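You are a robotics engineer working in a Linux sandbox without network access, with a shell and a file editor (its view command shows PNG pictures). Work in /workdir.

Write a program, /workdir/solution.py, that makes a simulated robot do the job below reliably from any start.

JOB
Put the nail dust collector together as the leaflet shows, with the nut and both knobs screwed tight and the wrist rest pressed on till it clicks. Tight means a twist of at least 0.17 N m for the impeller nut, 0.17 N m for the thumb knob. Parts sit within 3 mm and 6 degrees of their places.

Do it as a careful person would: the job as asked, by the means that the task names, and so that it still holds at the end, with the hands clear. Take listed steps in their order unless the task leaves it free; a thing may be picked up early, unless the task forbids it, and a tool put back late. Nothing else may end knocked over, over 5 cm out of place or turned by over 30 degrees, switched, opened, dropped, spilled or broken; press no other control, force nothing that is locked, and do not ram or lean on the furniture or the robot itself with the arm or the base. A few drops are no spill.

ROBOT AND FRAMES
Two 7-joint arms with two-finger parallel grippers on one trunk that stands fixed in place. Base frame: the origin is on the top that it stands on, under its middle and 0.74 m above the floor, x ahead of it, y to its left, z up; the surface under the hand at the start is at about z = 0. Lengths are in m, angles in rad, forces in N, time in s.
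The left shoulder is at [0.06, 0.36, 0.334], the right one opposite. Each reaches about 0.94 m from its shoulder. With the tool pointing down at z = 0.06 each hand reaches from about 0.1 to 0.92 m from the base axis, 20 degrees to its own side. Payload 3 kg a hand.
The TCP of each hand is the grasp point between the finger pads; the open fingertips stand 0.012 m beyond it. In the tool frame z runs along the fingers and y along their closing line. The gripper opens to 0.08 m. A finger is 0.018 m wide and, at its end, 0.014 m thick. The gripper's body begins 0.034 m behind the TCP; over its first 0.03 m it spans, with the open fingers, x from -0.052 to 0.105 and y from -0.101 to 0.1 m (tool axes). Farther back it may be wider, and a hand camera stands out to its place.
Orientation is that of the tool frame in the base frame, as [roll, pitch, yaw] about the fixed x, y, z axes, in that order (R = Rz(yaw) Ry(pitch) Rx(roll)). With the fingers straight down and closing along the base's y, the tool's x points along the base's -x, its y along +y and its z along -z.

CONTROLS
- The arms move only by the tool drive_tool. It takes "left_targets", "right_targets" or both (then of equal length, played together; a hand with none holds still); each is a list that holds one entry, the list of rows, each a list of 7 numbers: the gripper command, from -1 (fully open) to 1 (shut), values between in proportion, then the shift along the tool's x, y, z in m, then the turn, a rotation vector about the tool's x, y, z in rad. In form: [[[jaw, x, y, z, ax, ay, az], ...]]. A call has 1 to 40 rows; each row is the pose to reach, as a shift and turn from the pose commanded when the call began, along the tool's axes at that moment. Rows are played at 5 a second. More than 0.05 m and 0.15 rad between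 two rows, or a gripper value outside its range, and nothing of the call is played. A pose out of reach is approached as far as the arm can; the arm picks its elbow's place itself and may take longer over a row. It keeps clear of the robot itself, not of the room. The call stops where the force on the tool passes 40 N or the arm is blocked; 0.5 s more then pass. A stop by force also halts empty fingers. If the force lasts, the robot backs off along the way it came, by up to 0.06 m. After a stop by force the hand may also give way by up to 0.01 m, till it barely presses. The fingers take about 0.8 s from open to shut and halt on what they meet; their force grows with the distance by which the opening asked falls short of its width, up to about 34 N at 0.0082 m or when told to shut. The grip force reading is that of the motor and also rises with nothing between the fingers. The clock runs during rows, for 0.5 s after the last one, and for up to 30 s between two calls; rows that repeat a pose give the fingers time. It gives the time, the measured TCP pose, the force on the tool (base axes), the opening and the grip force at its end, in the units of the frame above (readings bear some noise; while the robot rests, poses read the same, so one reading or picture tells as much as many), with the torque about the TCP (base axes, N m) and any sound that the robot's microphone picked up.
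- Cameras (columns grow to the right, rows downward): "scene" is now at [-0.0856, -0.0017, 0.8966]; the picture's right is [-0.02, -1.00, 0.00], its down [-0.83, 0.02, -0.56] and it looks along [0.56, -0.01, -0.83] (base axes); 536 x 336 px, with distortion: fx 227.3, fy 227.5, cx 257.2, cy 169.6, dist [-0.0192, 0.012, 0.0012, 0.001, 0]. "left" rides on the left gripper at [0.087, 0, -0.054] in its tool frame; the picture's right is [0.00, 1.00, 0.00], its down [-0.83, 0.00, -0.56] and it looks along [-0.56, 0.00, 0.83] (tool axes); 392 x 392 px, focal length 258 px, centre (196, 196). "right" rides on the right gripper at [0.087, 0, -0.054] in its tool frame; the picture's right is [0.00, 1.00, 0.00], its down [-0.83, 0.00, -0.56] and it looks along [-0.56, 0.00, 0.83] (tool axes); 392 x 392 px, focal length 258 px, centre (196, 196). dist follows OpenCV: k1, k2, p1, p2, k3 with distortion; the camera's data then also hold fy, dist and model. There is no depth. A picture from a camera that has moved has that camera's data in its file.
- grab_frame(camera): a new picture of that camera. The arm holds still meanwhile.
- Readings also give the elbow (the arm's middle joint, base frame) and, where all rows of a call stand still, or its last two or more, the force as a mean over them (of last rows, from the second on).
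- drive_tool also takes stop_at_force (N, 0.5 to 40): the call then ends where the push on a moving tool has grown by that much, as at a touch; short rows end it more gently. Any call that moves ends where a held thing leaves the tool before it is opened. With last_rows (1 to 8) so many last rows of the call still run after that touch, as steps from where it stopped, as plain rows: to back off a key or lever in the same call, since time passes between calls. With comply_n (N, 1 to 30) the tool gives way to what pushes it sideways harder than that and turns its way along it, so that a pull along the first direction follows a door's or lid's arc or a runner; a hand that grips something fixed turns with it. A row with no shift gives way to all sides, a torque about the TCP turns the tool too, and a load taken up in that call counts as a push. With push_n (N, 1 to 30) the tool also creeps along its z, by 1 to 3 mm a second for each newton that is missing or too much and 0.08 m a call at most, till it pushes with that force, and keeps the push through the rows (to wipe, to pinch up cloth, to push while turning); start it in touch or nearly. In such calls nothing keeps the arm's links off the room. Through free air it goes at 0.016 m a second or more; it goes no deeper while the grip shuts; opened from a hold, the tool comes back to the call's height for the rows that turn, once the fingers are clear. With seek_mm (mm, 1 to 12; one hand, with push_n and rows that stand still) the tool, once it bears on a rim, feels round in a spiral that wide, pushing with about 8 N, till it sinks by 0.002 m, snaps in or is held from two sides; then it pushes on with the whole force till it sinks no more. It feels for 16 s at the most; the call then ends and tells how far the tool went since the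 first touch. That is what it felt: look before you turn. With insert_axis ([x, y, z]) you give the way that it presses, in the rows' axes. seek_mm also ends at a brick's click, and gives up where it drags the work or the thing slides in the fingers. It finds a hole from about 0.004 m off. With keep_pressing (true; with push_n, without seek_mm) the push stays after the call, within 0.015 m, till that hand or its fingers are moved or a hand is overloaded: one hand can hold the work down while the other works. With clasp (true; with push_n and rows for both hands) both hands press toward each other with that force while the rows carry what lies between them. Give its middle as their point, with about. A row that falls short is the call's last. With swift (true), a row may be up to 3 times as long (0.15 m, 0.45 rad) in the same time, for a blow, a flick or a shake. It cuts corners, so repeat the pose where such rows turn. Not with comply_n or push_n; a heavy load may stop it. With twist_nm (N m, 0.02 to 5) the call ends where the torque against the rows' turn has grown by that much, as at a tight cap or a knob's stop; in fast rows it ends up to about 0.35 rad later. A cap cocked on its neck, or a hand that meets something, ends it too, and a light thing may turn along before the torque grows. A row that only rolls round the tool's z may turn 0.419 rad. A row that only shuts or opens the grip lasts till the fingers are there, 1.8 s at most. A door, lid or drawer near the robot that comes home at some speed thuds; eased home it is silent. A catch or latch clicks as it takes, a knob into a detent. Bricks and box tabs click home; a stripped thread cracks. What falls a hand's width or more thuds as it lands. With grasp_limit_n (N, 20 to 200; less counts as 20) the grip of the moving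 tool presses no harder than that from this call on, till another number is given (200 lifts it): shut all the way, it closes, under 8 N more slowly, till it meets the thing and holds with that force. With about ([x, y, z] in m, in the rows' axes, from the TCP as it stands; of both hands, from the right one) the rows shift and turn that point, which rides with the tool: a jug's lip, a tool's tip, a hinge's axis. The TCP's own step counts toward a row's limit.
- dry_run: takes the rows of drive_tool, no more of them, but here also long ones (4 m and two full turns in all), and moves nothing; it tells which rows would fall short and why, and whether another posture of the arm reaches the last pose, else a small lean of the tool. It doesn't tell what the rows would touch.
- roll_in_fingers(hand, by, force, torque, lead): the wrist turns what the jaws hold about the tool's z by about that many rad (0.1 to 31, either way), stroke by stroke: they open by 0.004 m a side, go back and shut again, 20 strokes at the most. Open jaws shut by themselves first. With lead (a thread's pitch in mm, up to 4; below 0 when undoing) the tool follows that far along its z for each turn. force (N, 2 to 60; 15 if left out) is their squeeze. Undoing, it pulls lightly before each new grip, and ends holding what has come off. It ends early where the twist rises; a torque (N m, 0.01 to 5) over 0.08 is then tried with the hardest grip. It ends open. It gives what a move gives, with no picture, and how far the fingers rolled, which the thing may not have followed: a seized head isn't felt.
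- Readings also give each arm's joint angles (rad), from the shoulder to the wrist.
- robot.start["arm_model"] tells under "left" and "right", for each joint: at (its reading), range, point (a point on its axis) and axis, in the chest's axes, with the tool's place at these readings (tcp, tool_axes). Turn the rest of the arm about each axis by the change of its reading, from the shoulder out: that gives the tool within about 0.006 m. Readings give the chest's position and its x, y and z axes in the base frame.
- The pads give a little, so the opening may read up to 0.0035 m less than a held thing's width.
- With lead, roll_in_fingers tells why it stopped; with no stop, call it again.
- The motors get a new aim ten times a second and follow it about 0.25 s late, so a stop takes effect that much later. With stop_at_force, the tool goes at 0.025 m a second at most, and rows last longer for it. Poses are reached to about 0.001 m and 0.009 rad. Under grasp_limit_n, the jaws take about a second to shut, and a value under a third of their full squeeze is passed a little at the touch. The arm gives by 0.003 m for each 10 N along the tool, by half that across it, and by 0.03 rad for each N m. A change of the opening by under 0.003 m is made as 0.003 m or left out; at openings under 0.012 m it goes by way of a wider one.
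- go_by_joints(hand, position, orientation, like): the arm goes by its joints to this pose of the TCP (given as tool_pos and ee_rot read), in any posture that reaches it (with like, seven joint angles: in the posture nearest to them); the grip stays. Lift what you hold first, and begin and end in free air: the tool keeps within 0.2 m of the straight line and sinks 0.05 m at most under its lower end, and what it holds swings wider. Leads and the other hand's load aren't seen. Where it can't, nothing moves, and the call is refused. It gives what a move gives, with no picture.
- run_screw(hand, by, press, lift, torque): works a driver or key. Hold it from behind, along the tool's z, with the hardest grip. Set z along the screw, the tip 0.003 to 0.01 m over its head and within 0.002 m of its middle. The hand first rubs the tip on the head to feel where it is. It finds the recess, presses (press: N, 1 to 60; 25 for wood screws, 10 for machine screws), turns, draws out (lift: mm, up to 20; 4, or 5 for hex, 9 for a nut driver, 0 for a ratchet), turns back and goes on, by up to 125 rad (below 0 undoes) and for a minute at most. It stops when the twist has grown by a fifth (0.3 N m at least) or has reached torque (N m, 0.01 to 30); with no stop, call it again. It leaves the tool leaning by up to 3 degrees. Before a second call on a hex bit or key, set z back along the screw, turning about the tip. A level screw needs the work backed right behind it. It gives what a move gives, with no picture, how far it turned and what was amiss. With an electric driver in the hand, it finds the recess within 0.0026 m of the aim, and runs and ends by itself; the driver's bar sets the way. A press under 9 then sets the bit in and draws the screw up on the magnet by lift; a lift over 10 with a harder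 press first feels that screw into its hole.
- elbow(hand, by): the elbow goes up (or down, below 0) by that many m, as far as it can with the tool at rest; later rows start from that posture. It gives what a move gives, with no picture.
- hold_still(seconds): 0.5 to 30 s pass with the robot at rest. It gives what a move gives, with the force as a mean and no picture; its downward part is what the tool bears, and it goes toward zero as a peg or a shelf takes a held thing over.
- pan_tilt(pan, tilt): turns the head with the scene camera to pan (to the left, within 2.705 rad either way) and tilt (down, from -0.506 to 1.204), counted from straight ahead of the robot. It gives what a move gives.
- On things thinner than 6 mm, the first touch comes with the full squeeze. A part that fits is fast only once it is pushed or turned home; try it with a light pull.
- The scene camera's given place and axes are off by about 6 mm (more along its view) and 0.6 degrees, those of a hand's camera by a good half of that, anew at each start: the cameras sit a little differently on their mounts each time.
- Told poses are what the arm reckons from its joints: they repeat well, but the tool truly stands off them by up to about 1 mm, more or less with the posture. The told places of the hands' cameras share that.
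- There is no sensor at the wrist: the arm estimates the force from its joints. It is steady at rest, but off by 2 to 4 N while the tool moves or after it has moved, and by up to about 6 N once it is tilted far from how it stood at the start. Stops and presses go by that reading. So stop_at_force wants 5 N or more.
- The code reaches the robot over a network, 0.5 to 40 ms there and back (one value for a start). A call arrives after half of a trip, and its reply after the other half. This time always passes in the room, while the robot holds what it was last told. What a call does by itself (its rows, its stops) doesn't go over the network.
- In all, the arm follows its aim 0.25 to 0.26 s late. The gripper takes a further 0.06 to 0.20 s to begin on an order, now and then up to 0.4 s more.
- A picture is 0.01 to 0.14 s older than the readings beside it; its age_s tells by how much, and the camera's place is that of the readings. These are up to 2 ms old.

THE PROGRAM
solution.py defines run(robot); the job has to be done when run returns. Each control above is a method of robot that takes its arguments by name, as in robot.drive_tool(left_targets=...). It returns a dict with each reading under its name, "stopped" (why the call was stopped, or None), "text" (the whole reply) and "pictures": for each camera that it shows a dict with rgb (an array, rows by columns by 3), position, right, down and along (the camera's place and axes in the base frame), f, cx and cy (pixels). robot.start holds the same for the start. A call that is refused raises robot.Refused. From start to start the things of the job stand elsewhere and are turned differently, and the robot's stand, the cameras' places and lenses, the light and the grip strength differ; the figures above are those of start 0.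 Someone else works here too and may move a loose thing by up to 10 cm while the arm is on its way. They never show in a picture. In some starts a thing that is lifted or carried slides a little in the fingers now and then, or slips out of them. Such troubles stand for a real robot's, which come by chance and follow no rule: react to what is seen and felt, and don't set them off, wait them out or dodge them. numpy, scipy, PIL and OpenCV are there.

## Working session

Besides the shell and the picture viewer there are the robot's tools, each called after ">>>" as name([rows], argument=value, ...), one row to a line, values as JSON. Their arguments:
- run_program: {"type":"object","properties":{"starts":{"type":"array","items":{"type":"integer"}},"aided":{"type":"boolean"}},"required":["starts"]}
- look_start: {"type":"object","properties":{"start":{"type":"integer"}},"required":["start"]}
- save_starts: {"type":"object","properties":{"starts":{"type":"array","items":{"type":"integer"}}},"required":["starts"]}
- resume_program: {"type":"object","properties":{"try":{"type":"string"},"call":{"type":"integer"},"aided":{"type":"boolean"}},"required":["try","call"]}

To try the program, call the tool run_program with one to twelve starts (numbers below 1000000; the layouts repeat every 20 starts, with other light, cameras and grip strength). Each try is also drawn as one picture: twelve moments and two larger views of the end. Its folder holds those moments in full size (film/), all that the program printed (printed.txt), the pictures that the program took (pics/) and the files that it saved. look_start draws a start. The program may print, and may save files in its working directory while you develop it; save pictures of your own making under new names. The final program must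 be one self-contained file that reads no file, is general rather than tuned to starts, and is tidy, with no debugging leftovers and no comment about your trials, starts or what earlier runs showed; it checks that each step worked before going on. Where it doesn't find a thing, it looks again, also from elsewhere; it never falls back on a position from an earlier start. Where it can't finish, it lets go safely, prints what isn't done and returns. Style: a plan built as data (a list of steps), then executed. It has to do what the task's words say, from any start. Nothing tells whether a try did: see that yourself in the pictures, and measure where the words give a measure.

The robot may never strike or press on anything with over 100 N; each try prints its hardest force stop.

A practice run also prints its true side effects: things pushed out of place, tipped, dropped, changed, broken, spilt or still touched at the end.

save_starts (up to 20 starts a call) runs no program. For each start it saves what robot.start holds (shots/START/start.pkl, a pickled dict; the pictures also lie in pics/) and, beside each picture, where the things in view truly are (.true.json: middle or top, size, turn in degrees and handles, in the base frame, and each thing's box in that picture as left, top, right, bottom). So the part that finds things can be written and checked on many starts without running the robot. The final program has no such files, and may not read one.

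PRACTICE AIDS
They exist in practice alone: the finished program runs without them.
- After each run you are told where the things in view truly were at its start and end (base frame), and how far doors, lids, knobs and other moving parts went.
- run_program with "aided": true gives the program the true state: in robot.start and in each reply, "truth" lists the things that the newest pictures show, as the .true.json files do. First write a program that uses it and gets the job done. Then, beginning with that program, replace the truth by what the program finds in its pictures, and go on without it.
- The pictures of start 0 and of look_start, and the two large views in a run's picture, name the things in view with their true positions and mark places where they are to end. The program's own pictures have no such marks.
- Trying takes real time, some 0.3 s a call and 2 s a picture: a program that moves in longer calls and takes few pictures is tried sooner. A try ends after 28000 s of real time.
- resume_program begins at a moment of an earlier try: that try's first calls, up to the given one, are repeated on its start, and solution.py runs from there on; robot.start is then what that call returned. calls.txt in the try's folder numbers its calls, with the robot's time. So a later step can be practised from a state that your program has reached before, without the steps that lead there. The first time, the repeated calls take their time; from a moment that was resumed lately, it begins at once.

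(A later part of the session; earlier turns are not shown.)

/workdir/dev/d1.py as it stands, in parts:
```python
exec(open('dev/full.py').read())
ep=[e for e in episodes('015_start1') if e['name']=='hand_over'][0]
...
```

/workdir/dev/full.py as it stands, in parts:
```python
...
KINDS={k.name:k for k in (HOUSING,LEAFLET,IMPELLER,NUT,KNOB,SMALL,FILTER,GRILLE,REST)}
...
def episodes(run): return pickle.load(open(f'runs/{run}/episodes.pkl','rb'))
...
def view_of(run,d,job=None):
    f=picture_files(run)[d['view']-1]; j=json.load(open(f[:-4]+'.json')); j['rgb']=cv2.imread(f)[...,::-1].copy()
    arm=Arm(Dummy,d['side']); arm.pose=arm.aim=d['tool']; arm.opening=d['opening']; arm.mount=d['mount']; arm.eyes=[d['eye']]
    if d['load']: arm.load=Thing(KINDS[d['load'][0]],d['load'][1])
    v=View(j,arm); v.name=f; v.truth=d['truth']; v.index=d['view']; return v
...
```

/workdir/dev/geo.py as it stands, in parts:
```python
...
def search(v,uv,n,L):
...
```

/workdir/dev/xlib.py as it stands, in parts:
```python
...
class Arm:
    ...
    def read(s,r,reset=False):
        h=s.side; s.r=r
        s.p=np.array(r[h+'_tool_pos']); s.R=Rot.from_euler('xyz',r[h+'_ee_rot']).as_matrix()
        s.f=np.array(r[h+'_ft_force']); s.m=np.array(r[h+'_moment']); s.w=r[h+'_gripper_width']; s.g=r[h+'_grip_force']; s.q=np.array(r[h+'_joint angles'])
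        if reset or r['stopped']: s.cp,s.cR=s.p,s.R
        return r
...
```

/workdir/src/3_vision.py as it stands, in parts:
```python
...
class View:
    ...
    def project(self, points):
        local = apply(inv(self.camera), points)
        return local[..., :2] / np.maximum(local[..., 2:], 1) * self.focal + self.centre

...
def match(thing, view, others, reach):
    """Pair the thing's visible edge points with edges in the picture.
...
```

>>> run_program(starts=[30,28,33,34,35,36,31,39,24,38], aided=true)

```text
start 30: the program ran to its end; ended at 1676 s after 1280 calls; force stops 0; side effects: none; picture: runs/028_start30/film.png
truly, at the start (base frame, m): collector housing middle [0.453, 0.034, 0.038], turned 78.0 degrees; fan impeller middle [0.321, -0.321, 0.016], turned -60.0 degrees; pleated filter middle [0.356, 0.405, 0.021], turned -81.0 degrees; top grille middle [0.521, 0.43, 0.021], turned -91.0 degrees; impeller nut middle [0.529, -0.179, 0.014], turned 171.0 degrees; thumb knob middle [0.425, -0.115, 0.014], turned 118.0 degrees; thumb knob middle [0.33, -0.134, 0.014], turned -122.0 degrees; wrist rest middle [0.501, -0.333, 0.017], turned 113.0 degrees; impeller board middle [0.442, -0.238, 0.003], turned 82.0 degrees; filter board middle [0.451, 0.355, 0.003], turned 91.0 degrees
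truly, at the end (base frame, m): collector housing middle [0.453, 0.034, 0.038], turned 78.0 degrees; fan impeller middle [0.408, -0.123, 0.018], turned -60.0 degrees; pleated filter middle [0.432, 0.037, 0.069], turned 78.0 degrees; top grille middle [0.431, 0.038, 0.075], turned -102.0 degrees; impeller nut middle [0.459, 0.238, 0.008], turned 96.0 degrees; thumb knob middle [0.318, -0.088, 0.012], turned -98.0 degrees; wrist rest middle [0.501, -0.333, 0.017], turned 113.0 degrees; filter board middle [0.452, 0.358, 0.003], turned 92.0 degrees; impeller board middle [0.442, -0.238, 0.003], turned 82.0 degrees

start 28: the program ran to its end; ended at 1731 s after 1307 calls; force stops 0; side effects: none; picture: runs/028_start28/film.png
truly, at the start (base frame, m): collector housing middle [0.428, -0.071, 0.038], turned 102.0 degrees; fan impeller middle [0.347, -0.369, 0.016], turned 6.0 degrees; pleated filter middle [0.372, 0.356, 0.021], turned -56.0 degrees; top grille middle [0.521, 0.246, 0.021], turned 85.0 degrees; impeller nut middle [0.39, -0.223, 0.014], turned 166.0 degrees; thumb knob middle [0.535, -0.18, 0.014], turned -136.0 degrees; thumb knob middle [0.456, -0.341, 0.02], turned 111.0 degrees; wrist rest middle [0.503, -0.35, 0.017], turned 82.0 degrees; impeller board middle [0.419, -0.323, 0.003], turned 82.0 degrees; filter board middle [0.448, 0.252, 0.003], turned 85.0 degrees; dust collector leaflet middle [0.176, -0.023, 0.133], turned 89.0 degrees
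truly, at the end (base frame, m): collector housing middle [0.428, -0.071, 0.038], turned 102.0 degrees; pleated filter middle [0.407, -0.076, 0.069], turned -78.0 degrees; top grille middle [0.411, 0.053, 0.058], turned 84.0 degrees; impeller nut middle [0.347, -0.27, 0.014], turned 33.0 degrees; thumb knob middle [0.535, -0.18, 0.014], turned -136.0 degrees; thumb knob middle [0.456, -0.341, 0.02], turned 111.0 degrees; wrist rest middle [0.503, -0.35, 0.017], turned 82.0 degrees; impeller board middle [0.419, -0.323, 0.003], turned 82.0 degrees; filter board middle [0.448, 0.252, 0.003], turned 85.0 degrees

start 33: the program ran to its end; ended at 1919 s after 1477 calls; force stops 0; side effects: none; picture: runs/028_start33/film.png
truly, at the start (base frame, m): collector housing middle [0.495, -0.155, 0.038], turned 98.0 degrees; fan impeller middle [0.429, -0.498, 0.015], turned 5.0 degrees; pleated filter middle [0.451, 0.259, 0.021], turned 76.0 degrees; top grille middle [0.604, 0.154, 0.021], turned 82.0 degrees; impeller nut middle [0.488, -0.353, 0.014], turned 105.0 degrees; thumb knob middle [0.556, -0.539, 0.014], turned 147.0 degrees; thumb knob middle [0.652, -0.302, 0.014], turned 151.0 degrees; wrist rest middle [0.606, -0.399, 0.017], turned 49.0 degrees; impeller board middle [0.528, -0.401, 0.003], turned 84.0 degrees; dust collector leaflet middle [0.249, -0.167, 0.133], turned 86.0 degrees; filter board middle [0.531, 0.163, 0.003], turned 82.0 degrees
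truly, at the end (base frame, m): collector housing middle [0.495, -0.155, 0.038], turned 97.0 degrees; pleated filter middle [0.466, 0.013, 0.015], turned -8.0 degrees; top grille middle [0.473, -0.158, 0.075], turned 97.0 degrees; impeller nut middle [0.454, -0.38, 0.014], turned -80.0 degrees; thumb knob middle [0.556, -0.539, 0.014], turned 147.0 degrees; thumb knob middle [0.414, -0.504, 0.014], turned -14.0 degrees; wrist rest middle [0.606, -0.399, 0.017], turned 49.0 degrees; impeller board middle [0.528, -0.401, 0.003], turned 84.0 degrees; dust collector leaflet middle [0.249, -0.167, 0.133], turned 86.0 degrees

start 34: the program ran to its end; ended at 2143 s after 1617 calls; force stops 0; side effects: fan knob0 on the floor; picture: runs/028_start34/film.png
truly, at the start (base frame, m): collector housing middle [0.538, -0.067, 0.038], turned 84.0 degrees; fan impeller middle [0.526, -0.439, 0.016], turned -152.0 degrees; pleated filter middle [0.462, 0.287, 0.021], turned 85.0 degrees; top grille middle [0.612, 0.273, 0.021], turned 85.0 degrees; impeller nut middle [0.476, -0.283, 0.014], turned -134.0 degrees; thumb knob middle [0.567, -0.202, 0.014], turned 161.0 degrees; thumb knob middle [0.471, -0.211, 0.014], turned 169.0 degrees; wrist rest middle [0.617, -0.349, 0.017], turned 92.0 degrees; impeller board middle [0.529, -0.337, 0.003], turned 92.0 degrees; filter board middle [0.539, 0.28, 0.003], turned 85.0 degrees; dust collector leaflet middle [0.242, 0.051, 0.133], turned 99.0 degrees
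truly, at the end (base frame, m): collector housing middle [0.538, -0.067, 0.038], turned 84.0 degrees; pleated filter middle [0.516, -0.065, 0.069], turned 84.0 degrees; top grille middle [0.516, -0.065, 0.075], turned -96.0 degrees; impeller nut middle [0.458, -0.317, 0.014], turned -60.0 degrees; thumb knob middle [0.577, 0.158, 0.014], turned -46.0 degrees; wrist rest middle [0.615, -0.347, 0.017], turned 93.0 degrees; impeller board middle [0.527, -0.336, 0.003], turned 93.0 degrees; filter board middle [0.539, 0.28, 0.003], turned 85.0 degrees

start 35: the program ran to its end; ended at 2431 s after 1734 calls; force stops 0; side effects: none; picture: runs/028_start35/film.png
truly, at the start (base frame, m): collector housing middle [0.528, -0.164, 0.038], turned 82.0 degrees; fan impeller middle [0.431, -0.494, 0.016], turned 11.0 degrees; pleated filter middle [0.494, 0.169, 0.021], turned 92.0 degrees; top grille middle [0.645, 0.173, 0.021], turned 92.0 degrees; impeller nut middle [0.647, -0.511, 0.008], turned -177.0 degrees; thumb knob middle [0.538, -0.412, 0.02], turned -110.0 degrees; thumb knob middle [0.599, -0.524, 0.02], turned 2.0 degrees; wrist rest middle [0.615, -0.374, 0.016], turned 112.0 degrees; filter board middle [0.572, 0.171, 0.003], turned 92.0 degrees; impeller board middle [0.504, -0.434, 0.003], turned 95.0 degrees; dust collector leaflet middle [0.263, -0.102, 0.133], turned 92.0 degrees
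truly, at the end (base frame, m): collector housing middle [0.528, -0.164, 0.038], turned 82.0 degrees; pleated filter middle [0.507, -0.161, 0.069], turned 82.0 degrees; top grille middle [0.507, -0.161, 0.075], turned 82.0 degrees; impeller nut middle [0.447, -0.513, 0.014], turned 108.0 degrees; thumb knob middle [0.569, 0.062, 0.014], turned -51.0 degrees; thumb knob middle [0.555, -0.286, 0.014], turned 79.0 degrees; wrist rest middle [0.615, -0.373, 0.016], turned 112.0 degrees; impeller board middle [0.504, -0.434, 0.003], turned 95.0 degrees
while letting go: the right arm fell short of its goal

start 36: the program ran to its end; ended at 2519 s after 1882 calls; force stops 0; side effects: none; picture: runs/028_start36/film.png
truly, at the start (base frame, m): collector housing middle [0.549, 0.041, 0.038], turned 97.0 degrees; fan impeller middle [0.498, -0.338, 0.015], turned -108.0 degrees; pleated filter middle [0.463, 0.346, 0.021], turned 90.0 degrees; top grille middle [0.658, 0.423, 0.02], turned 27.0 degrees; impeller nut middle [0.472, -0.142, 0.014], turned -170.0 degrees; thumb knob middle [0.643, -0.102, 0.014], turned 168.0 degrees; thumb knob middle [0.585, -0.298, 0.02], turned -158.0 degrees; wrist rest middle [0.61, -0.224, 0.017], turned -8.0 degrees; impeller board middle [0.548, -0.228, 0.003], turned 89.0 degrees; filter board middle [0.541, 0.346, 0.003], turned 90.0 degrees; dust collector leaflet middle [0.233, -0.005, 0.133], turned 79.0 degrees
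truly, at the end (base frame, m): collector housing middle [0.549, 0.041, 0.038], turned 97.0 degrees; pleated filter middle [0.528, 0.039, 0.069], turned -83.0 degrees; top grille middle [0.527, 0.039, 0.075], turned -83.0 degrees; impeller nut middle [0.59, 0.236, 0.009], turned -23.0 degrees; thumb knob middle [0.626, 0.014, 0.072], turned -59.0 degrees; thumb knob middle [0.62, 0.049, 0.074], turned 72.0 degrees; wrist rest middle [0.61, -0.224, 0.017], turned -8.0 degrees; filter board middle [0.541, 0.347, 0.003], turned 90.0 degrees; impeller board middle [0.548, -0.228, 0.003], turned 89.0 degrees

start 31: the program ran to its end; ended at 2408 s after 1781 calls; force stops 0; side effects: none; picture: runs/028_start31/film.png
truly, at the start (base frame, m): collector housing middle [0.46, 0.01, 0.038], turned 90.0 degrees; fan impeller middle [0.459, -0.387, 0.016], turned 125.0 degrees; pleated filter middle [0.416, 0.301, 0.021], turned 95.0 degrees; top grille middle [0.581, 0.377, 0.02], turned 9.0 degrees; impeller nut middle [0.508, -0.262, 0.014], turned -57.0 degrees; thumb knob middle [0.498, -0.209, 0.02], turned -31.0 degrees; thumb knob middle [0.589, -0.243, 0.02], turned 119.0 degrees; wrist rest middle [0.398, -0.216, 0.016], turned 119.0 degrees; impeller board middle [0.533, -0.289, 0.003], turned 101.0 degrees; filter board middle [0.494, 0.307, 0.003], turned 95.0 degrees
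truly, at the end (base frame, m): collector housing middle [0.46, 0.01, 0.038], turned 90.0 degrees; pleated filter middle [0.438, 0.01, 0.069], turned 89.0 degrees; top grille middle [0.438, 0.01, 0.075], turned 90.0 degrees; impeller nut middle [0.507, 0.169, 0.008], turned -135.0 degrees; thumb knob middle [0.38, 0.235, 0.02], turned -60.0 degrees; thumb knob middle [0.479, -0.002, 0.089], turned 176.0 degrees; wrist rest middle [0.397, -0.216, 0.016], turned 119.0 degrees; filter board middle [0.494, 0.308, 0.003], turned 95.0 degrees; impeller board middle [0.533, -0.289, 0.003], turned 101.0 degrees

start 39: the program ran to its end; ended at 1921 s after 1459 calls; force stops 0; side effects: none; picture: runs/028_start39/film.png
truly, at the start (base frame, m): collector housing middle [0.453, -0.017, 0.038], turned 77.0 degrees; fan impeller middle [0.423, -0.347, 0.016], turned -179.0 degrees; pleated filter middle [0.429, 0.391, 0.021], turned 9.0 degrees; top grille middle [0.584, 0.311, 0.021], turned 82.0 degrees; impeller nut middle [0.402, -0.258, 0.012], turned -178.0 degrees; thumb knob middle [0.502, -0.381, 0.02], turned 169.0 degrees; wrist rest middle [0.536, -0.246, 0.017], turned -91.0 degrees; impeller board middle [0.52, -0.283, 0.003], turned 96.0 degrees; filter board middle [0.512, 0.321, 0.003], turned 82.0 degrees; dust collector leaflet middle [0.192, 0.044, 0.133], turned 81.0 degrees
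truly, at the end (base frame, m): collector housing middle [0.453, -0.017, 0.038], turned 77.0 degrees; pleated filter middle [0.432, -0.012, 0.069], turned -103.0 degrees; top grille middle [0.432, -0.011, 0.075], turned -103.0 degrees; impeller nut middle [0.451, 0.192, 0.008], turned -148.0 degrees; thumb knob middle [0.532, -0.007, 0.072], turned -87.0 degrees; thumb knob middle [0.399, -0.371, 0.011], turned -85.0 degrees; wrist rest middle [0.536, -0.246, 0.017], turned -91.0 degrees; filter board middle [0.512, 0.321, 0.003], turned 82.0 degrees; impeller board middle [0.52, -0.283, 0.003], turned 96.0 degrees

start 24: the program ran to its end; ended at 2262 s after 1721 calls; force stops 0; side effects: none; picture: runs/028_start24/film.png
truly, at the start (base frame, m): collector housing middle [0.509, -0.025, 0.038], turned 87.0 degrees; fan impeller middle [0.385, -0.314, 0.016], turned 118.0 degrees; pleated filter middle [0.395, 0.378, 0.021], turned -107.0 degrees; top grille middle [0.576, 0.345, 0.021], turned 94.0 degrees; impeller nut middle [0.535, -0.363, 0.014], turned 61.0 degrees; thumb knob middle [0.485, -0.386, 0.014], turned 17.0 degrees; thumb knob middle [0.532, -0.185, 0.02], turned 144.0 degrees; wrist rest middle [0.597, -0.257, 0.017], turned -109.0 degrees; impeller board middle [0.496, -0.268, 0.003], turned 79.0 degrees; filter board middle [0.504, 0.34, 0.003], turned 94.0 degrees; dust collector leaflet middle [0.202, -0.039, 0.133], turned 89.0 degrees
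truly, at the end (base frame, m): collector housing middle [0.509, -0.025, 0.038], turned 87.0 degrees; fan impeller middle [0.429, -0.249, 0.016], turned 62.0 degrees; pleated filter middle [0.487, -0.025, 0.069], turned 87.0 degrees; top grille middle [0.488, -0.024, 0.075], turned 87.0 degrees; impeller nut middle [0.47, 0.188, 0.008], turned 25.0 degrees; thumb knob middle [0.427, 0.325, 0.02], turned -169.0 degrees; thumb knob middle [0.584, -0.018, 0.071], turned -148.0 degrees; wrist rest middle [0.597, -0.257, 0.017], turned -109.0 degrees; filter board middle [0.504, 0.34, 0.003], turned 94.0 degrees; impeller board middle [0.496, -0.268, 0.003], turned 79.0 degrees
while letting go: there is no clear way for the right arm
while letting go: there is no clear way for the right arm

start 38: the program ran to its end; ended at 2172 s after 1552 calls; force stops 0; side effects: none; picture: runs/028_start38/film.png
truly, at the start (base frame, m): collector housing middle [0.48, -0.109, 0.038], turned 85.0 degrees; fan impeller middle [0.474, -0.472, 0.016], turned 61.0 degrees; pleated filter middle [0.458, 0.296, 0.021], turned -163.0 degrees; top grille middle [0.638, 0.221, 0.021], turned 87.0 degrees; impeller nut middle [0.572, -0.361, 0.014], turned -157.0 degrees; thumb knob middle [0.605, -0.285, 0.02], turned -159.0 degrees; thumb knob middle [0.525, -0.251, 0.014], turned -122.0 degrees; wrist rest middle [0.627, -0.485, 0.016], turned 52.0 degrees; impeller board middle [0.549, -0.387, 0.003], turned 98.0 degrees; filter board middle [0.565, 0.225, 0.003], turned 87.0 degrees; dust collector leaflet middle [0.239, -0.072, 0.133], turned 85.0 degrees
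truly, at the end (base frame, m): collector housing middle [0.48, -0.108, 0.038], turned 85.0 degrees; pleated filter middle [0.458, -0.107, 0.069], turned 85.0 degrees; top grille middle [0.459, -0.107, 0.075], turned -95.0 degrees; impeller nut middle [0.439, -0.384, 0.014], turned 14.0 degrees; thumb knob middle [0.511, -0.087, 0.087], turned 47.0 degrees; thumb knob middle [0.488, -0.121, 0.087], turned -59.0 degrees; wrist rest middle [0.628, -0.485, 0.016], turned 52.0 degrees; impeller board middle [0.549, -0.387, 0.003], turned 98.0 degrees; filter board middle [0.565, 0.225, 0.003], turned 87.0 degrees
```

```bash
cd /workdir; cat > dev/sm2.py <<'E'
import sys,re
# one line per step: compact story
for run in sys.argv[1:]:
    print('==',run); out=''
    for l in open(f'runs/{run}/log.txt'):
        m=re.match(r'\[\s*(\d+)\s+([\d.]+)\] (.*)',l)
        if not m: continue
        n,x=int(m[1]),m[3]; s=None
        if x.startswith('INJECT'): s='|DROP'
        elif x.startswith('SETBACK') and 'slipped' in x: s='' if out.endswith('|DROP') else f'!slip@{n}'
        elif x.startswith('SETBACK'): s=f'!{n}<{x[8:52].replace("the ","")}>'
        elif x.startswith('RESULT truth'): s='T'
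        elif x.startswith(('RESULT seeded',' -> identify')):
            k=re.search(r'([a-z]+)\((\S+) (\S+) (\S+) h(\S+) t(\S+)\).*sup(\S+)',x); s=f'{k[1][:3]}(z{float(k[4]):.0f} t{float(k[6]):.0f} s{k[7][1:]})' if k else 'none'
        elif x.startswith(' -> pick'):
            k=re.search(r'pinch (\d) lean (\S+) bank (\S+)',x); s='pick'+(k[1] if k[1]!='0' else '')+(f'L{k[2]}' if float(k[2]) else '')+('B' if float(k[3]) else '')
        elif x.startswith(('hand_over','stand_up','move_clear')): s=x.split()[0].split('_')[0]
        elif x.startswith(' -> insert'): s='ins'+re.search(r'after (\d+)',x)[1]
        elif x.startswith('CRASH'): s='CRASH'
        elif x.startswith('RESULT'): print(f'{n:5}',x.split()[1][:4],x.split()[-4],':',out); out=''
        elif x.startswith(' -> look_at_seat') and 'None' not in x: s='OK'
        if s: out+=' '+s
    if out: print('     ',out)
E
python3 dev/sm2.py 028_start30 028_start28 028_start33 028_start34 028_start35 028_start36 028_start31 028_start39 028_start24 028_start38
```

```text
== 028_start30
  227 impe FAILED :  imp(z6 t7 s.80) pickL30 stand imp(z6 t0 s.80) pick |DROP T imp(z28 t171 s.86) !183<there is no room to grip impeller> T imp(z28 t171 s.86) !223<there is no room to grip impeller>
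  478 nut held :  nut(z6 t0 s.58) pick |DROP nut(z-0 t0 s.64) pickL-15 stand nut(z60 t0 s.60) pick |DROP nut(z60 t0 s.62) pick |DROP nut(z60 t0 s.65) pick
  677 filt fitted :  fil(z6 t0 s.83) pick |DROP T fil(z35 t29 s.80) pick |DROP T fil(z-0 t0 s.84) pick ins12 OK
 1048 gril fitted :  gri(z6 t0 s.75) pick |DROP T gri(z46 t32 s.73) pick !slip@787 T gri(z42 t30 s.74) pickL30 stand gri(z6 t0 s.76) pick |DROP T gri(z39 t28 s.72) pick |DROP T gri(z47 t48 s.74) pick ins16 OK
 1278 knob FAILED :  kno(z-0 t0 s.69) pick |DROP kno(z12 t90 s.72) move !1192<knob is not where it was> T kno(z13 t91 s.27) move !1274<fingers met something on their way to th>
== 028_start28
  302 impe fitted :  imp(z6 t0 s.82) pickL15 stand imp(z5 t6 s.87) pick |DROP T imp(z60 t28 s.77) pick |DROP T imp(z54 t12 s.83) pick ins10 OK
  724 nut held :  nut(z6 t0 s.63) pickL15 stand nut(z61 t0 s.59) pick |DROP kno(z28 t179 s.74) kno(z7 t0 s.62) kno(z7 t0 s.67) none none nut(z61 t0 s.55) pick |DROP nut(z61 t0 s.60) pick |DROP nut(z61 t0 s.59) pick
  969 filt fitted :  fil(z6 t0 s.84) pick |DROP T fil(z3 t3 s.82) pick |DROP T fil(z-0 t0 s.81) pick ins13 OK
 1226 gril FAILED :  gri(z5 t0 s.76) pick |DROP T gri(z40 t27 s.75) pick |DROP !1179<housing is not where it was> !1220<housing is not where it was>
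 1303 knob FAILED :  !1258<housing is not where it was> !1297<housing is not where it was>
== 028_start33
  327 impe fitted :  imp(z5 t7 s.86) pick !slip@106 imp(z5 t6 s.84) pick |DROP T imp(z71 t14 s.84) pick |DROP T imp(z71 t18 s.79) pick ins11 OK
  612 nut held :  nut(z6 t0 s.63) !376<nut is not where it was> nut(z6 t0 s.62) pick |DROP nut(z60 t0 s.57) pick |DROP nut(z60 t0 s.60) pick |DROP nut(z60 t0 s.60) pick
  851 filt FAILED :  fil(z6 t0 s.85) pick |DROP T fil(z-0 t0 s.85) !762<there is no room to grip filter> T fil(z-0 t0 s.84) !845<there is no room to grip filter>
 1105 gril fitted :  gri(z6 t0 s.73) pick |DROP T gri(z61 t2 s.76) pick |DROP T gri(z65 t4 s.76) pick |DROP T gri(z62 t2 s.78) pick ins10 OK
 1459 knob held :  kno(z-1 t0 s.74) pick |DROP kno(z-1 t0 s.76) pick |DROP kno(z13 t92 s.76) move kno(z18 t90 s.75) pickL90 stand kno(z60 t0 s.66) pick |DROP kno(z59 t0 s.63) pick
== 028_start34
  335 impe fitted :  imp(z6 t7 s.86) pick |DROP T imp(z4 t4 s.88) pickL-15 stand imp(z6 t0 s.86) pick |DROP T imp(z39 t61 s.83) pickL-30 stand imp(z6 t0 s.86) pick ins12 OK
  620 nut held :  nut(z6 t0 s.60) pick |DROP nut(z-0 t0 s.69) pick |DROP nut(z-0 t0 s.66) pickL-15 stand nut(z60 t0 s.61) pick |DROP nut(z60 t0 s.64) pick
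  815 filt fitted :  fil(z6 t0 s.69) pick |DROP T fil(z-0 t0 s.68) pick |DROP T fil(z-0 t0 s.67) pick ins11 OK
 1084 gril fitted :  gri(z5 t0 s.68) pick |DROP T gri(z41 t28 s.63) pick |DROP T gri(z41 t31 s.66) pick |DROP T gri(z35 t24 s.62) pick ins12 OK
 1602 knob held :  kno(z12 t89 s.75) pick1L90 hand stand kno(z60 t0 s.71) pick |DROP kno(z12 t89 s.74) move !slip@1244 T kno(z12 t89 s.81) move kno(z12 t89 s.67) pickL90 stand kno(z59 t0 s.67) pick |DROP kno(z60 t0 s.58) pickL15 stand kno(z60 t0 s.73) pick |DROP kno(z60 t0 s.68) pickL30 stand kno(z60 t0 s.74) pick
== 028_start35
  236 impe fitted :  imp(z6 t0 s.78) pick |DROP T imp(z60 t28 s.73) pick |DROP T imp(z52 t12 s.79) pick ins10 OK
  852 nut held :  nut(z-0 t0 s.61) pick |DROP nut(z-0 t0 s.63) move nut(z6 t0 s.66) pick |DROP nut(z-0 t0 s.59) pickL-15 stand none kno(z6 t0 s.69) kno(z6 t0 s.71) none none none none none none none kno(z9 t0 s.70) none none none none none !748<nut is not to be found> T nut(z60 t0 s.47) pick |DROP nut(z60 t0 s.53) pick
 1119 filt fitted :  fil(z6 t0 s.85) pick |DROP T fil(z31 t34 s.75) pick |DROP T fil(z-0 t0 s.80) pickL15 stand fil(z5 t5 s.85) pick ins12 OK
 1356 gril fitted :  gri(z6 t0 s.75) pick |DROP T gri(z41 t28 s.68) pick |DROP T gri(z36 t26 s.64) pick |DROP T gri(z35 t26 s.65) pick ins12 OK
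 1720 knob held :  kno(z6 t0 s.72) pick |DROP kno(z6 t0 s.70) pick |DROP kno(z6 t0 s.68) pick |DROP none none none none kno(z12 t90 s.71) pickL75 stand kno(z60 t0 s.67) pick
== 028_start36
  319 impe fitted :  imp(z5 t6 s.86) !slip@103 imp(z5 t6 s.87) pick |DROP T imp(z31 t44 s.85) pickL-15 stand imp(z6 t0 s.87) pick |DROP T imp(z70 t13 s.87) pick ins11 OK
  825 nut held :  nut(z5 t0 s.59) pick |DROP nut(z-0 t0 s.66) pickL30 stand nut(z60 t0 s.60) pick |DROP none none kno(z6 t0 s.71) none none kno(z-1 t0 s.73) none none none none nut(z60 t0 s.53) pick |DROP nut(z60 t0 s.63) pick
 1021 filt fitted :  fil(z6 t0 s.80) pick |DROP T fil(z30 t33 s.78) pick |DROP T fil(z18 t19 s.81) pick ins12 OK
 1535 gril fitted :  gri(z4 t3 s.77) pick !slip@1071 gri(z4 t3 s.77) pick |DROP T gri(z42 t29 s.74) pick |DROP T gri(z46 t32 s.74) pick |DROP T gri(z38 t22 s.76) pick !1421<grille missed its seat> T gri(z38 t23 s.77) pick ins12 OK
 1880 knob FAILED :  kno(z-0 t0 s.72) pick |DROP kno(z5 t0 s.67) pick |DROP none kno(z84 t82 s.66) pickL75 stand kno(z60 t0 s.67) !1795<fingers met something on their way to th> T kno(z60 t0 s.69) !1876<fingers met something on their way to th>
== 028_start31
  299 impe fitted :  imp(z6 t0 s.87) pick |DROP T imp(z41 t68 s.82) pickL-30 stand imp(z6 t0 s.86) pick |DROP T imp(z-0 t0 s.86) pickL30 stand imp(z0 t0 s.86) pick ins12 OK
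  796 nut held :  nut(z6 t0 s.64) pick |DROP none none kno(z6 t0 s.72) kno(z6 t0 s.70) none nut(z60 t0 s.62) pick |DROP none none none none none nut(z37 t86 s.67) move nut(z11 t85 s.65) pickL75 stand nut(z60 t0 s.58) pick |DROP nut(z60 t0 s.63) pick
 1022 filt fitted :  fil(z6 t0 s.84) pick |DROP T fil(z65 t18 s.78) pick |DROP T fil(z63 t18 s.83) pick ins10 OK
 1345 gril fitted :  gri(z5 t4 s.77) !slip@1071 gri(z5 t4 s.80) pick |DROP T gri(z42 t30 s.77) pick |DROP T gri(z45 t30 s.76) pick |DROP T gri(z46 t31 s.77) pick ins13 OK
 1765 knob held :  kno(z6 t0 s.73) pick |DROP kno(z6 t0 s.69) pick |DROP none nut(z-0 t0 s.67) kno(z72 t90 s.75) move !slip@1586 T kno(z60 t0 s.70) pick |DROP kno(z7 t70 s.77) pickL-60 stand kno(z60 t0 s.70) pick
== 028_start39
  300 impe fitted :  imp(z6 t0 s.80) pick |DROP T imp(z19 t25 s.75) pickL15 stand imp(z3 t4 s.81) pick |DROP T imp(z54 t12 s.79) pick ins11 OK
  648 nut held :  none nut(z6 t34 s.59) pickL-30 stand nut(z60 t0 s.54) pick |DROP nut(z60 t0 s.53) pick |DROP nut(z60 t0 s.54) pick |DROP nut(z60 t0 s.57) pick
  929 filt fitted :  fil(z6 t0 s.81) pick |DROP T fil(z32 t30 s.78) pickL15 stand fil(z14 t0 s.68) !792<fingers met something on their way to th> T fil(z15 t0 s.77) pick |DROP T fil(z10 t10 s.79) pick ins12 OK
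 1179 gril fitted :  gri(z6 t0 s.74) pick |DROP T gri(z38 t38 s.71) pick |DROP T gri(z37 t38 s.69) pick |DROP T gri(z37 t38 s.68) pick ins12 OK
 1445 knob held :  kno(z27 t179 s.72) pick1L30 hand stand kno(z60 t0 s.69) pick |DROP kno(z60 t0 s.59) pick |DROP kno(z60 t0 s.59) pick |DROP kno(z6 t0 s.71) pick
== 028_start24
  449 impe FAILED :  imp(z6 t0 s.82) !slip@104 imp(z6 t0 s.82) pick |DROP T imp(z39 t48 s.75) !slip@247 T imp(z37 t44 s.78) pick |DROP T imp(z41 t69 s.76) !slip@388 T imp(z40 t67 s.78) pickL-30 stand !slip@444
  878 nut held :  nut(z6 t0 s.71) pick |DROP nut(z-0 t0 s.65) move nut(z-0 t0 s.69) pick |DROP nut(z-0 t0 s.68) pickL30 stand nut(z60 t0 s.55) pick |DROP none none kno(z6 t0 s.69) kno(z-0 t0 s.67) none nut(z60 t0 s.55) pick
 1108 filt fitted :  fil(z6 t0 s.82) pick |DROP T fil(z31 t32 s.81) pick |DROP T fil(z-0 t0 s.85) pick ins12 OK
 1378 gril fitted :  gri(z5 t0 s.76) pick |DROP T gri(z68 t14 s.74) pick |DROP T gri(z72 t2 s.74) pick |DROP T gri(z72 t2 s.72) pick ins10 OK
 1705 knob held :  kno(z6 t0 s.70) pick |DROP kno(z-0 t0 s.69) pick |DROP kno(z18 t90 s.73) pickL90 stand kno(z60 t0 s.71) pick |DROP kno(z60 t0 s.67) pick
== 028_start38
  302 impe fitted :  imp(z6 t0 s.80) pick |DROP T imp(z1 t0 s.80) pickL15 stand imp(z6 t0 s.79) pick |DROP T imp(z0 t0 s.83) pickL-15 stand imp(z6 t0 s.80) pick ins12 OK
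  552 nut held :  nut(z6 t0 s.68) pick |DROP nut(z60 t0 s.57) pick |DROP nut(z60 t0 s.59) pick |DROP nut(z60 t0 s.60) pick
  782 filt fitted :  fil(z6 t0 s.82) pick |DROP T fil(z32 t24 s.77) pick |DROP T fil(z-0 t0 s.82) pick ins12 OK
 1022 gril fitted :  gri(z6 t0 s.72) pick |DROP T gri(z40 t27 s.74) pick |DROP T gri(z45 t33 s.70) pick |DROP T gri(z37 t29 s.73) pick ins12 OK
 1549 knob FAILED :  kno(z0 t0 s.72) pick |DROP none kno(z19 t90 s.73) pickL90 stand kno(z60 t0 s.69) pick |DROP none none none none none none none none none none none none none none !1464<knob is not to be found> T kno(z87 t89 s.67) move !1545<fingers met something on their way to th>
```

```bash
cd /workdir && p() { python3 dev/lg.py $1 $2 $3 full | grep -v "best\|shade\|survey\|measure" | cut -c1-${4:-190}; echo; }; p 028_start24 100 105; p 028_start24 243 248; p 028_start24 384 389;  p 028_start24 438 445
```

```text
100 129 r n3 F (384.7 -314.2 37.2 h-45.0 t0.1) f[-0.5 0.1 -0.3] m[-0.15 -0.1 0.04] w40.1 e22
101 130 r n2 F (385.3 -314.2 31.9 h-45.1 t0.1) f[-0.1 -0.4 0.1] m[-0.01 -0.06 0.25] w40.1 e21
102 131 r n2 F (385.1 -313.2 28.5 h-45.0 t0.1) f[0.4 1.2 0.5] m[-0.19 -0.06 0.09] w40.1 e20
103 133 r n2  (385.2 -313.2 28.4 h-45.0 t0.1) f[0.4 1.5 0.5] m[-0.23 -0.05 0.1] w25.9 e20
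104 134 SETBACK the impeller slipped out of the fingers
104 134 let_go

243 319 r n3 F (445.2 -156.3 60.3 h-99.0 t47.4) f[0.6 0.1 1.7] m[-0.3 -0.12 0.22] w40.1 e34
244 320 r n2 F (445.8 -152.3 56.6 h-98.9 t47.4) f[-0.4 -0.1 1.3] m[-0.13 -0.19 -0.08] w40.1 e36
245 321 r n2 F (445.7 -149.4 54.3 h-98.9 t47.4) f[0.5 -0.6 0.8] m[-0.1 -0.09 0.23] w40.1 e37
246 323 r n2  (445.7 -149.5 54.4 h-98.9 t47.4) f[0.2 -0.7 1.0] m[-0.12 -0.1 0.22] w27.1 e37
247 324 SETBACK the impeller slipped out of the fingers
247 324 let_go

384 509 r n3 F (464.0 -150.3 58.7 h-90.5 t39.4) f[-0.8 0.6 1.4] m[-0.35 -0.18 0.09] w39.6 e31
385 510 r n2 F (464.0 -147.4 55.7 h-90.5 t39.4) f[0.4 -0.8 1.9] m[-0.09 0.1 0.23] w39.6 e32
386 511 r n2 F (464.0 -144.5 51.8 h-89.9 t39.5) f[0.4 -0.3 1.0] m[-0.11 0.14 0.16] w39.6 e33
387 512 r n2  (464.4 -144.7 51.7 h-90.1 t39.5) f[-0.2 0.1 0.8] m[-0.12 0.08 0.2] w26.4 e33
388 514 SETBACK the impeller slipped out of the fingers
388 514 let_go

438 581 r n2 F (469.9 -148.2 55.5 h-91.4 t36.7) f[-1.4 -0.3 2.2] m[-0.12 -0.14 0.05] w40.1 e26
439 582 r n2 F (470.6 -145.3 52.8 h-90.9 t36.7) f[-0.6 0.4 2.0] m[-0.17 -0.14 0.23] w40.1 e26
440 583 r n2  (470.6 -145.3 52.8 h-90.9 t36.7) f[-0.6 0.5 2.0] m[-0.18 -0.15 0.21] w26.4 e26
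441 584 r n2  (470.6 -145.2 82.5 h-90.9 t36.7) f[-1.0 0.0 0.0] m[-0.15 -0.14 0.0] w26.4 e19
441 584 -> pick load (10.3 0.0 23.3 h0.0 t30.0) pinch 0 lean -30 bank 0 along -0.0
441 584 stand_up right
441 584 put_down right
443 589 r n20  (445.2 -213.7 80.7 h54.6 t30.0) f[0.4 0.4 0.4] m[-0.16 0.01 0.05] w26.4 e13
444 592 SETBACK the impeller slipped out of the fingers
444 592 let_go
```

```bash
cd /workdir && p() { python3 dev/lg.py $1 $2 $3 full | grep -v "best\|shade\|survey\|measure" | cut -c1-${4:-190}; echo; }; p 028_start36 1781 1796; p 028_start30 1183 1193; p 028_start38 1538 1546; p 028_start34 1234 1245
```

```text
1782 2404 l n13  (620.3 49.3 141.3 h-75.8 t0.1) f[-0.7 2.5 -1.7] m[-0.25 0.0 0.0] w35.5 e100
1783 2405 elbow l n0 {'by': 0.021229246279048312} (620.4 49.2 141.3 h-75.7 t0.0) f[-0.8 2.3 -2.4] m[-0.23 0.07 -0.09] w35.5 e44
1786 2408 l n13  (620.4 49.5 141.3 h-165.8 t0.1) f[-0.1 0.9 -1.1] m[-0.1 -0.07 -0.09] w35.5 e86
1787 2408 identify nut or knob(620.4 49.4 60.0 h36.7 t0.0) sup0.00 sc0.00
1787 2408 fit [346, 347, 348] knob(620.3 48.8 60.0 h38.7 t0.0) sup0.67 sc131.45 truth [([0.625, 0.014, 0.072], -59.0, 90), ([0.62, 0.049, 0.074], 72.0, 0)]
1787 2408 -> identify knob(620.3 48.8 60.0 h38.7 t0.0) sup0.67 sc131.45
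1787 2408 pick left knob(620.3 48.8 60.0 h38.7 t0.0) sup0.67 sc131.45
1788 2413 l n2  (620.3 49.4 141.2 h-165.7 t0.1) f[0.1 1.0 -1.1] m[-0.12 -0.05 -0.1] w66.4 e86
1790 2414 l n3  (620.3 49.3 125.8 h-156.0 t0.1) f[0.5 0.8 0.8] m[0.02 0.06 0.03] w66.4 e84
1791 2414 fit [346, 347, 348, 349] knob(620.4 48.9 59.9 h38.7 t0.0) sup0.68 sc176.09 truth [([0.625, 0.014, 0.072], -59.0, 90), ([0.62, 0.049, 0.074], 72.0, 0)]
1791 2414 fit [349] knob(620.4 48.9 59.9 h38.7 t0.0) sup0.65 sc44.80 truth [([0.625, 0.014, 0.072], -59.0, 90), ([0.62, 0.049, 0.074], 72.0, 0)]
1792 2415 l n2  (620.3 49.3 125.8 h-156.0 t0.1) f[0.4 0.8 0.7] m[0.03 0.06 0.02] w36.5 e84
1793 2417 l n6 F (620.4 48.9 105.8 h-156.0 t0.1) f[-0.7 1.6 1.1] m[-0.07 -0.08 -0.12] w36.5 e85
1794 2418 l n3 F (620.9 48.2 96.4 h-156.1 t0.2) f[-1.9 2.0 3.5] m[-0.36 0.0 -0.1] w36.4 e86
1795 2419 l n2 F (620.7 48.5 96.4 h-156.1 t0.3) f[-1.3 1.5 -0.1] m[-0.36 -0.14 0.04] w36.5 e87 stopped in row 2 (left): TOUCH
1795 2419 SETBACK the fingers met something on their way to the knob
1795 2419 let_go
1796 2420 l n3  (620.4 48.9 136.4 h-156.1 t0.2) f[-0.6 0.3 -2.7] m[0.03 0.07 -0.07] w36.5 e81

1184 1546 r n3  (328.5 -89.0 145.3 h54.9 t0.2) f[0.4 0.3 -0.7] m[0.03 -0.15 0.09] w79.7 e13
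1185 1551 r n19  (304.7 -89.5 144.3 h-176.6 t14.7) f[-0.3 0.8 0.3] m[-0.25 -0.34 0.01] w79.7 e13
1186 1552 r n3  (304.6 -89.3 71.9 h-176.6 t14.7) f[-0.5 0.2 -0.2] m[-0.24 -0.23 0.01] w79.7 e25
1187 1553 r n2  (304.4 -89.3 71.9 h-176.6 t14.7) f[-0.4 0.2 0.0] m[-0.23 -0.22 0.02] w45.6 e25
1188 1555 r n7 F (311.0 -88.3 48.2 h-176.6 t14.7) f[1.1 0.2 1.3] m[-0.22 -0.1 0.25] w45.6 e31
1189 1556 r n3 F (313.5 -89.3 37.5 h-176.6 t14.7) f[0.6 0.2 0.5] m[-0.15 -0.05 0.07] w45.6 e29
1190 1557 r n2 F (314.1 -88.4 32.1 h-177.1 t15.2) f[0.0 1.4 0.4] m[-0.25 -0.14 -0.07] w45.6 e28
1191 1558 r n2 F (316.1 -88.2 28.5 h-177.1 t15.2) f[0.1 1.1 0.7] m[-0.21 -0.03 0.04] w45.6 e29
1192 1559 r n2  (315.3 -87.7 35.7 h-177.0 t15.2) f[-4.2 -1.1 23.0] m[-0.2 -0.09 0.15] w0.0 e28
1192 1559 SETBACK the knob is not where it was
1192 1559 let_go

1538 2156 fit [301, 302, 303] knob(486.6 -120.6 73.6 h91.4 t0.0) sup0.27 sc-29.04 truth [([0.505, -0.088, 0.087], 48.0, 90), ([0.486, -0.121, 0.087], -59.0, 90)]
1538 2156 RESULT seeded knob(474.4 -127.1 87.3 h91.4 t88.8) sup0.67 sc180.34
1538 2156 move_clear right knob(474.4 -127.1 87.3 h91.4 t88.8) sup0.67 sc180.34
1540 2159 r n4  (486.2 -120.4 140.3 h-5.4 t0.2) f[0.3 0.7 -0.8] m[-0.03 -0.15 0.14] w80.0 e20
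1541 2160 r n2  (486.2 -120.4 140.2 h-5.5 t0.2) f[0.3 0.6 -0.9] m[-0.01 -0.14 0.15] w46.0 e20
1542 2162 r n7 F (485.9 -119.5 115.4 h-5.5 t0.2) f[0.6 1.2 -1.1] m[-0.16 -0.18 0.05] w46.0 e26
1543 2164 r n3 F (485.8 -120.6 104.6 h-5.4 t0.1) f[0.2 2.1 -0.5] m[-0.21 -0.06 0.06] w46.0 e29
1544 2164 r n2 F (486.2 -120.4 101.2 h-5.4 t0.3) f[-1.4 0.4 3.5] m[-0.13 -0.27 0.1] w46.0 e30
1545 2166 r n2 F (486.0 -120.6 99.7 h-5.3 t0.6) f[0.8 0.5 -0.9] m[-0.37 -0.09 0.06] w46.0 e31 stopped in row 2 (right): TOUCH
1545 2166 SETBACK the fingers met something on their way to the knob
1545 2166 let_go

1234 1625 r n2  (674.5 -23.7 72.0 h174.0 t15.1) f[1.5 -0.6 0.1] m[0.12 0.14 0.04] w80.0 e29
1235 1627 r n2  (674.5 -23.8 72.0 h174.0 t15.1) f[1.6 -0.5 0.2] m[0.11 0.15 0.05] w46.0 e29
1236 1629 r n7 F (667.6 -22.9 47.7 h174.0 t15.1) f[2.5 -0.8 0.1] m[0.19 0.16 0.07] w46.0 e26
1237 1630 r n3 F (664.9 -22.8 37.3 h174.0 t15.1) f[2.5 -0.9 -1.1] m[0.29 0.24 0.16] w46.0 e26
1238 1631 r n2 F (664.1 -22.7 32.1 h174.0 t15.1) f[1.6 0.5 -1.0] m[0.01 0.21 0.12] w46.0 e27
1239 1632 r n2 F (663.6 -22.5 28.0 h174.0 t15.1) f[0.5 -0.9 -0.5] m[0.25 0.05 0.11] w46.0 e26
1240 1633 r n2  (663.6 -22.4 28.1 h174.0 t15.1) f[0.4 -0.9 -0.5] m[0.26 0.04 0.11] w26.1 e26
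1241 1634 r n2  (663.3 -22.8 58.7 h174.0 t15.1) f[2.7 0.6 -0.8] m[0.05 0.31 0.04] w26.1 e27
1241 1634 put_down right
1243 1635 r n3  (663.6 -22.7 109.3 h174.0 t15.1) f[3.2 0.0 -0.1] m[0.06 0.38 0.11] w26.1 e27
1244 1638 SETBACK the knob slipped out of the fingers
1244 1638 let_go
```

```bash
cd /workdir && python3 dev/lg.py 028_start24 104 104 all | cut -c1-420 | head -2;  python3 dev/lg.py 028_start24 247 247 all | cut -c1-420 | head -1; cat dev/mont.py | head -20; cat > dev/drops.py <<'E'
"""Offline: the surveys before and after each loss of a part."""
exec(open('dev/full.py').read())
import re,functools
picture_files=functools.lru_cache(None)(picture_files)
KEY={'nut':'impeller nut','knob':'thumb knob','impeller':'fan impeller'}
def losses(run):
    eps=episodes(run); S=sorted((e for e in eps if e['name']=='survey' and len(e['views'])==3),key=lambda e:e['call'])
    out=[]
    for l in open(f'runs/{run}/log.txt'):
        m=re.match(r'\[\s*(\d+).*SETBACK the (.*) slipped',l)
        if not m: continue
        n=int(m[1]); b=[e for e in S if e['call']<n]; a=[e for e in S if e['call']>=n]
        if not a: continue
        kind=KINDS[m[2]]; key=KEY.get(m[2],m[2])
        T=lambda e:{tuple(t['centre']):t for v in e['views'] for t in v['truth'] or [] if key in t['name'] and 'board' not in t['name']}
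        tb,ta=T(b[-1]),T(a[0])
        new=[t for c,t in ta.items() if all(norm(np.subtract(c,d))>0.006 for d in tb)]
        seeded=[e for e in eps if e['name']=='seeded' and e['call']>n]
        out.append(dict(run=run,call=n,kind=kind,before=b[-1],after=a[0],truth=new[0] if new else None,seeded=seeded[0] if seeded and not kind.small else None))
    return out
RUNS=sorted(r.split('/')[-1] for r in glob.glob('runs/028_*'))
E
cat > dev/e1.py <<'E'
exec(open('dev/drops.py').read())
want=sys.argv[1].split(','); tiles=[]
for run in RUNS:
    for L in losses(run):
        if L['kind'].name not in want or not L['truth']: continue
        c=1000*np.array(L['truth']['centre'])
        if L['kind'].small and c[2]<25: continue
        k=min(range(3),key=lambda i:norm(L['after']['views'][i]['tool'][:2,3]-c[:2]))
        a,b=view_of(run,L['after']['views'][k]),view_of(run,L['before']['views'][k])
        d=np.log(a.rgb+30)-np.log(b.rgb+30); d=norm(d-np.median(d,axis=(0,1)),axis=2)
        p=a.project(c).astype(int); h=32 if L['kind'].small else 80
        cr=lambda im:cv2.resize(cv2.copyMakeBorder(im,h,h,h,h,0)[p[1]:p[1]+2*h,p[0]:p[0]+2*h],(128,128))
        tiles.append(np.vstack([cr(a.rgb[...,::-1].clip(0,255).astype(np.uint8)),cr(np.dstack([(d*400).clip(0,255).astype(np.uint8)]*3))]))
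print(len(tiles)); tiles=tiles[:40]; tiles+=[tiles[0]*0]*(-len(tiles)%10)
cv2.imwrite('sv/m.png',np.vstack([np.hstack(tiles[i:i+10]) for i in range(0,len(tiles),10)]))
E
python3 dev/e1.py nut,knob
```

```text
104 134 drive r n2  (384.3 -313.9 58.0 h-45.1 t0.1) f[0.8, 0.1, 0.0] m[-0.04, 0.26, 0.02] w0.0 q5-7[-0.3, 0.11, 1.141]~0.93 e20 stopped in row 2 (right): the held thing left the tool is now the measured one
104 134 SETBACK the impeller slipped out of the fingers
247 324 drive r n2  (446.0 -149.5 85.0 h-99.1 t47.4) f[-0.1, 0.3, 0.7] m[-0.24, -0.07, -0.04] w0.0 q5-7[1.592, 0.674, 0.55]~0.79 e27 stopped in row 2 (right): the held thing left the tool is now the measured one
import sys,cv2,numpy as np
def mont(files,out,cols=3,scale=1.0):
    ims=[cv2.imread(f) if isinstance(f,str) else f for f in files]
    ims=[cv2.resize(i,None,fx=scale,fy=scale,interpolation=cv2.INTER_CUBIC if scale>1 else cv2.INTER_AREA) for i in ims]
    for i,f in zip(ims,files):
        if isinstance(f,str): cv2.putText(i,f.split('/')[-1][:-4],(3,13),0,0.45,(0,255,255),1)
    h=max(i.shape[0] for i in ims); w=max(i.shape[1] for i in ims)
    rows=(len(ims)+cols-1)//cols
    M=np.zeros((rows*h,cols*w,3),np.uint8)
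    for k,i in enumerate(ims): M[k//cols*h:k//cols*h+i.shape[0],k%cols*w:k%cols*w+i.shape[1]]=i
    cv2.imwrite(out,M)
if __name__=='__main__':
    mont(sys.argv[4:],sys.argv[1],int(sys.argv[2]),float(sys.argv[3]))
31
```

View /workdir/sv/m.png

```text
The path /workdir/sv/m.png does not exist. Please provide a valid path.
```

```bash
cd /workdir && mkdir -p sv && ls; python3 dev/e1.py nut,knob; ls sv
```

```text
__pycache__
dev
pics
runs
shots
solution.py
src
start0
sv
31
m.png
```

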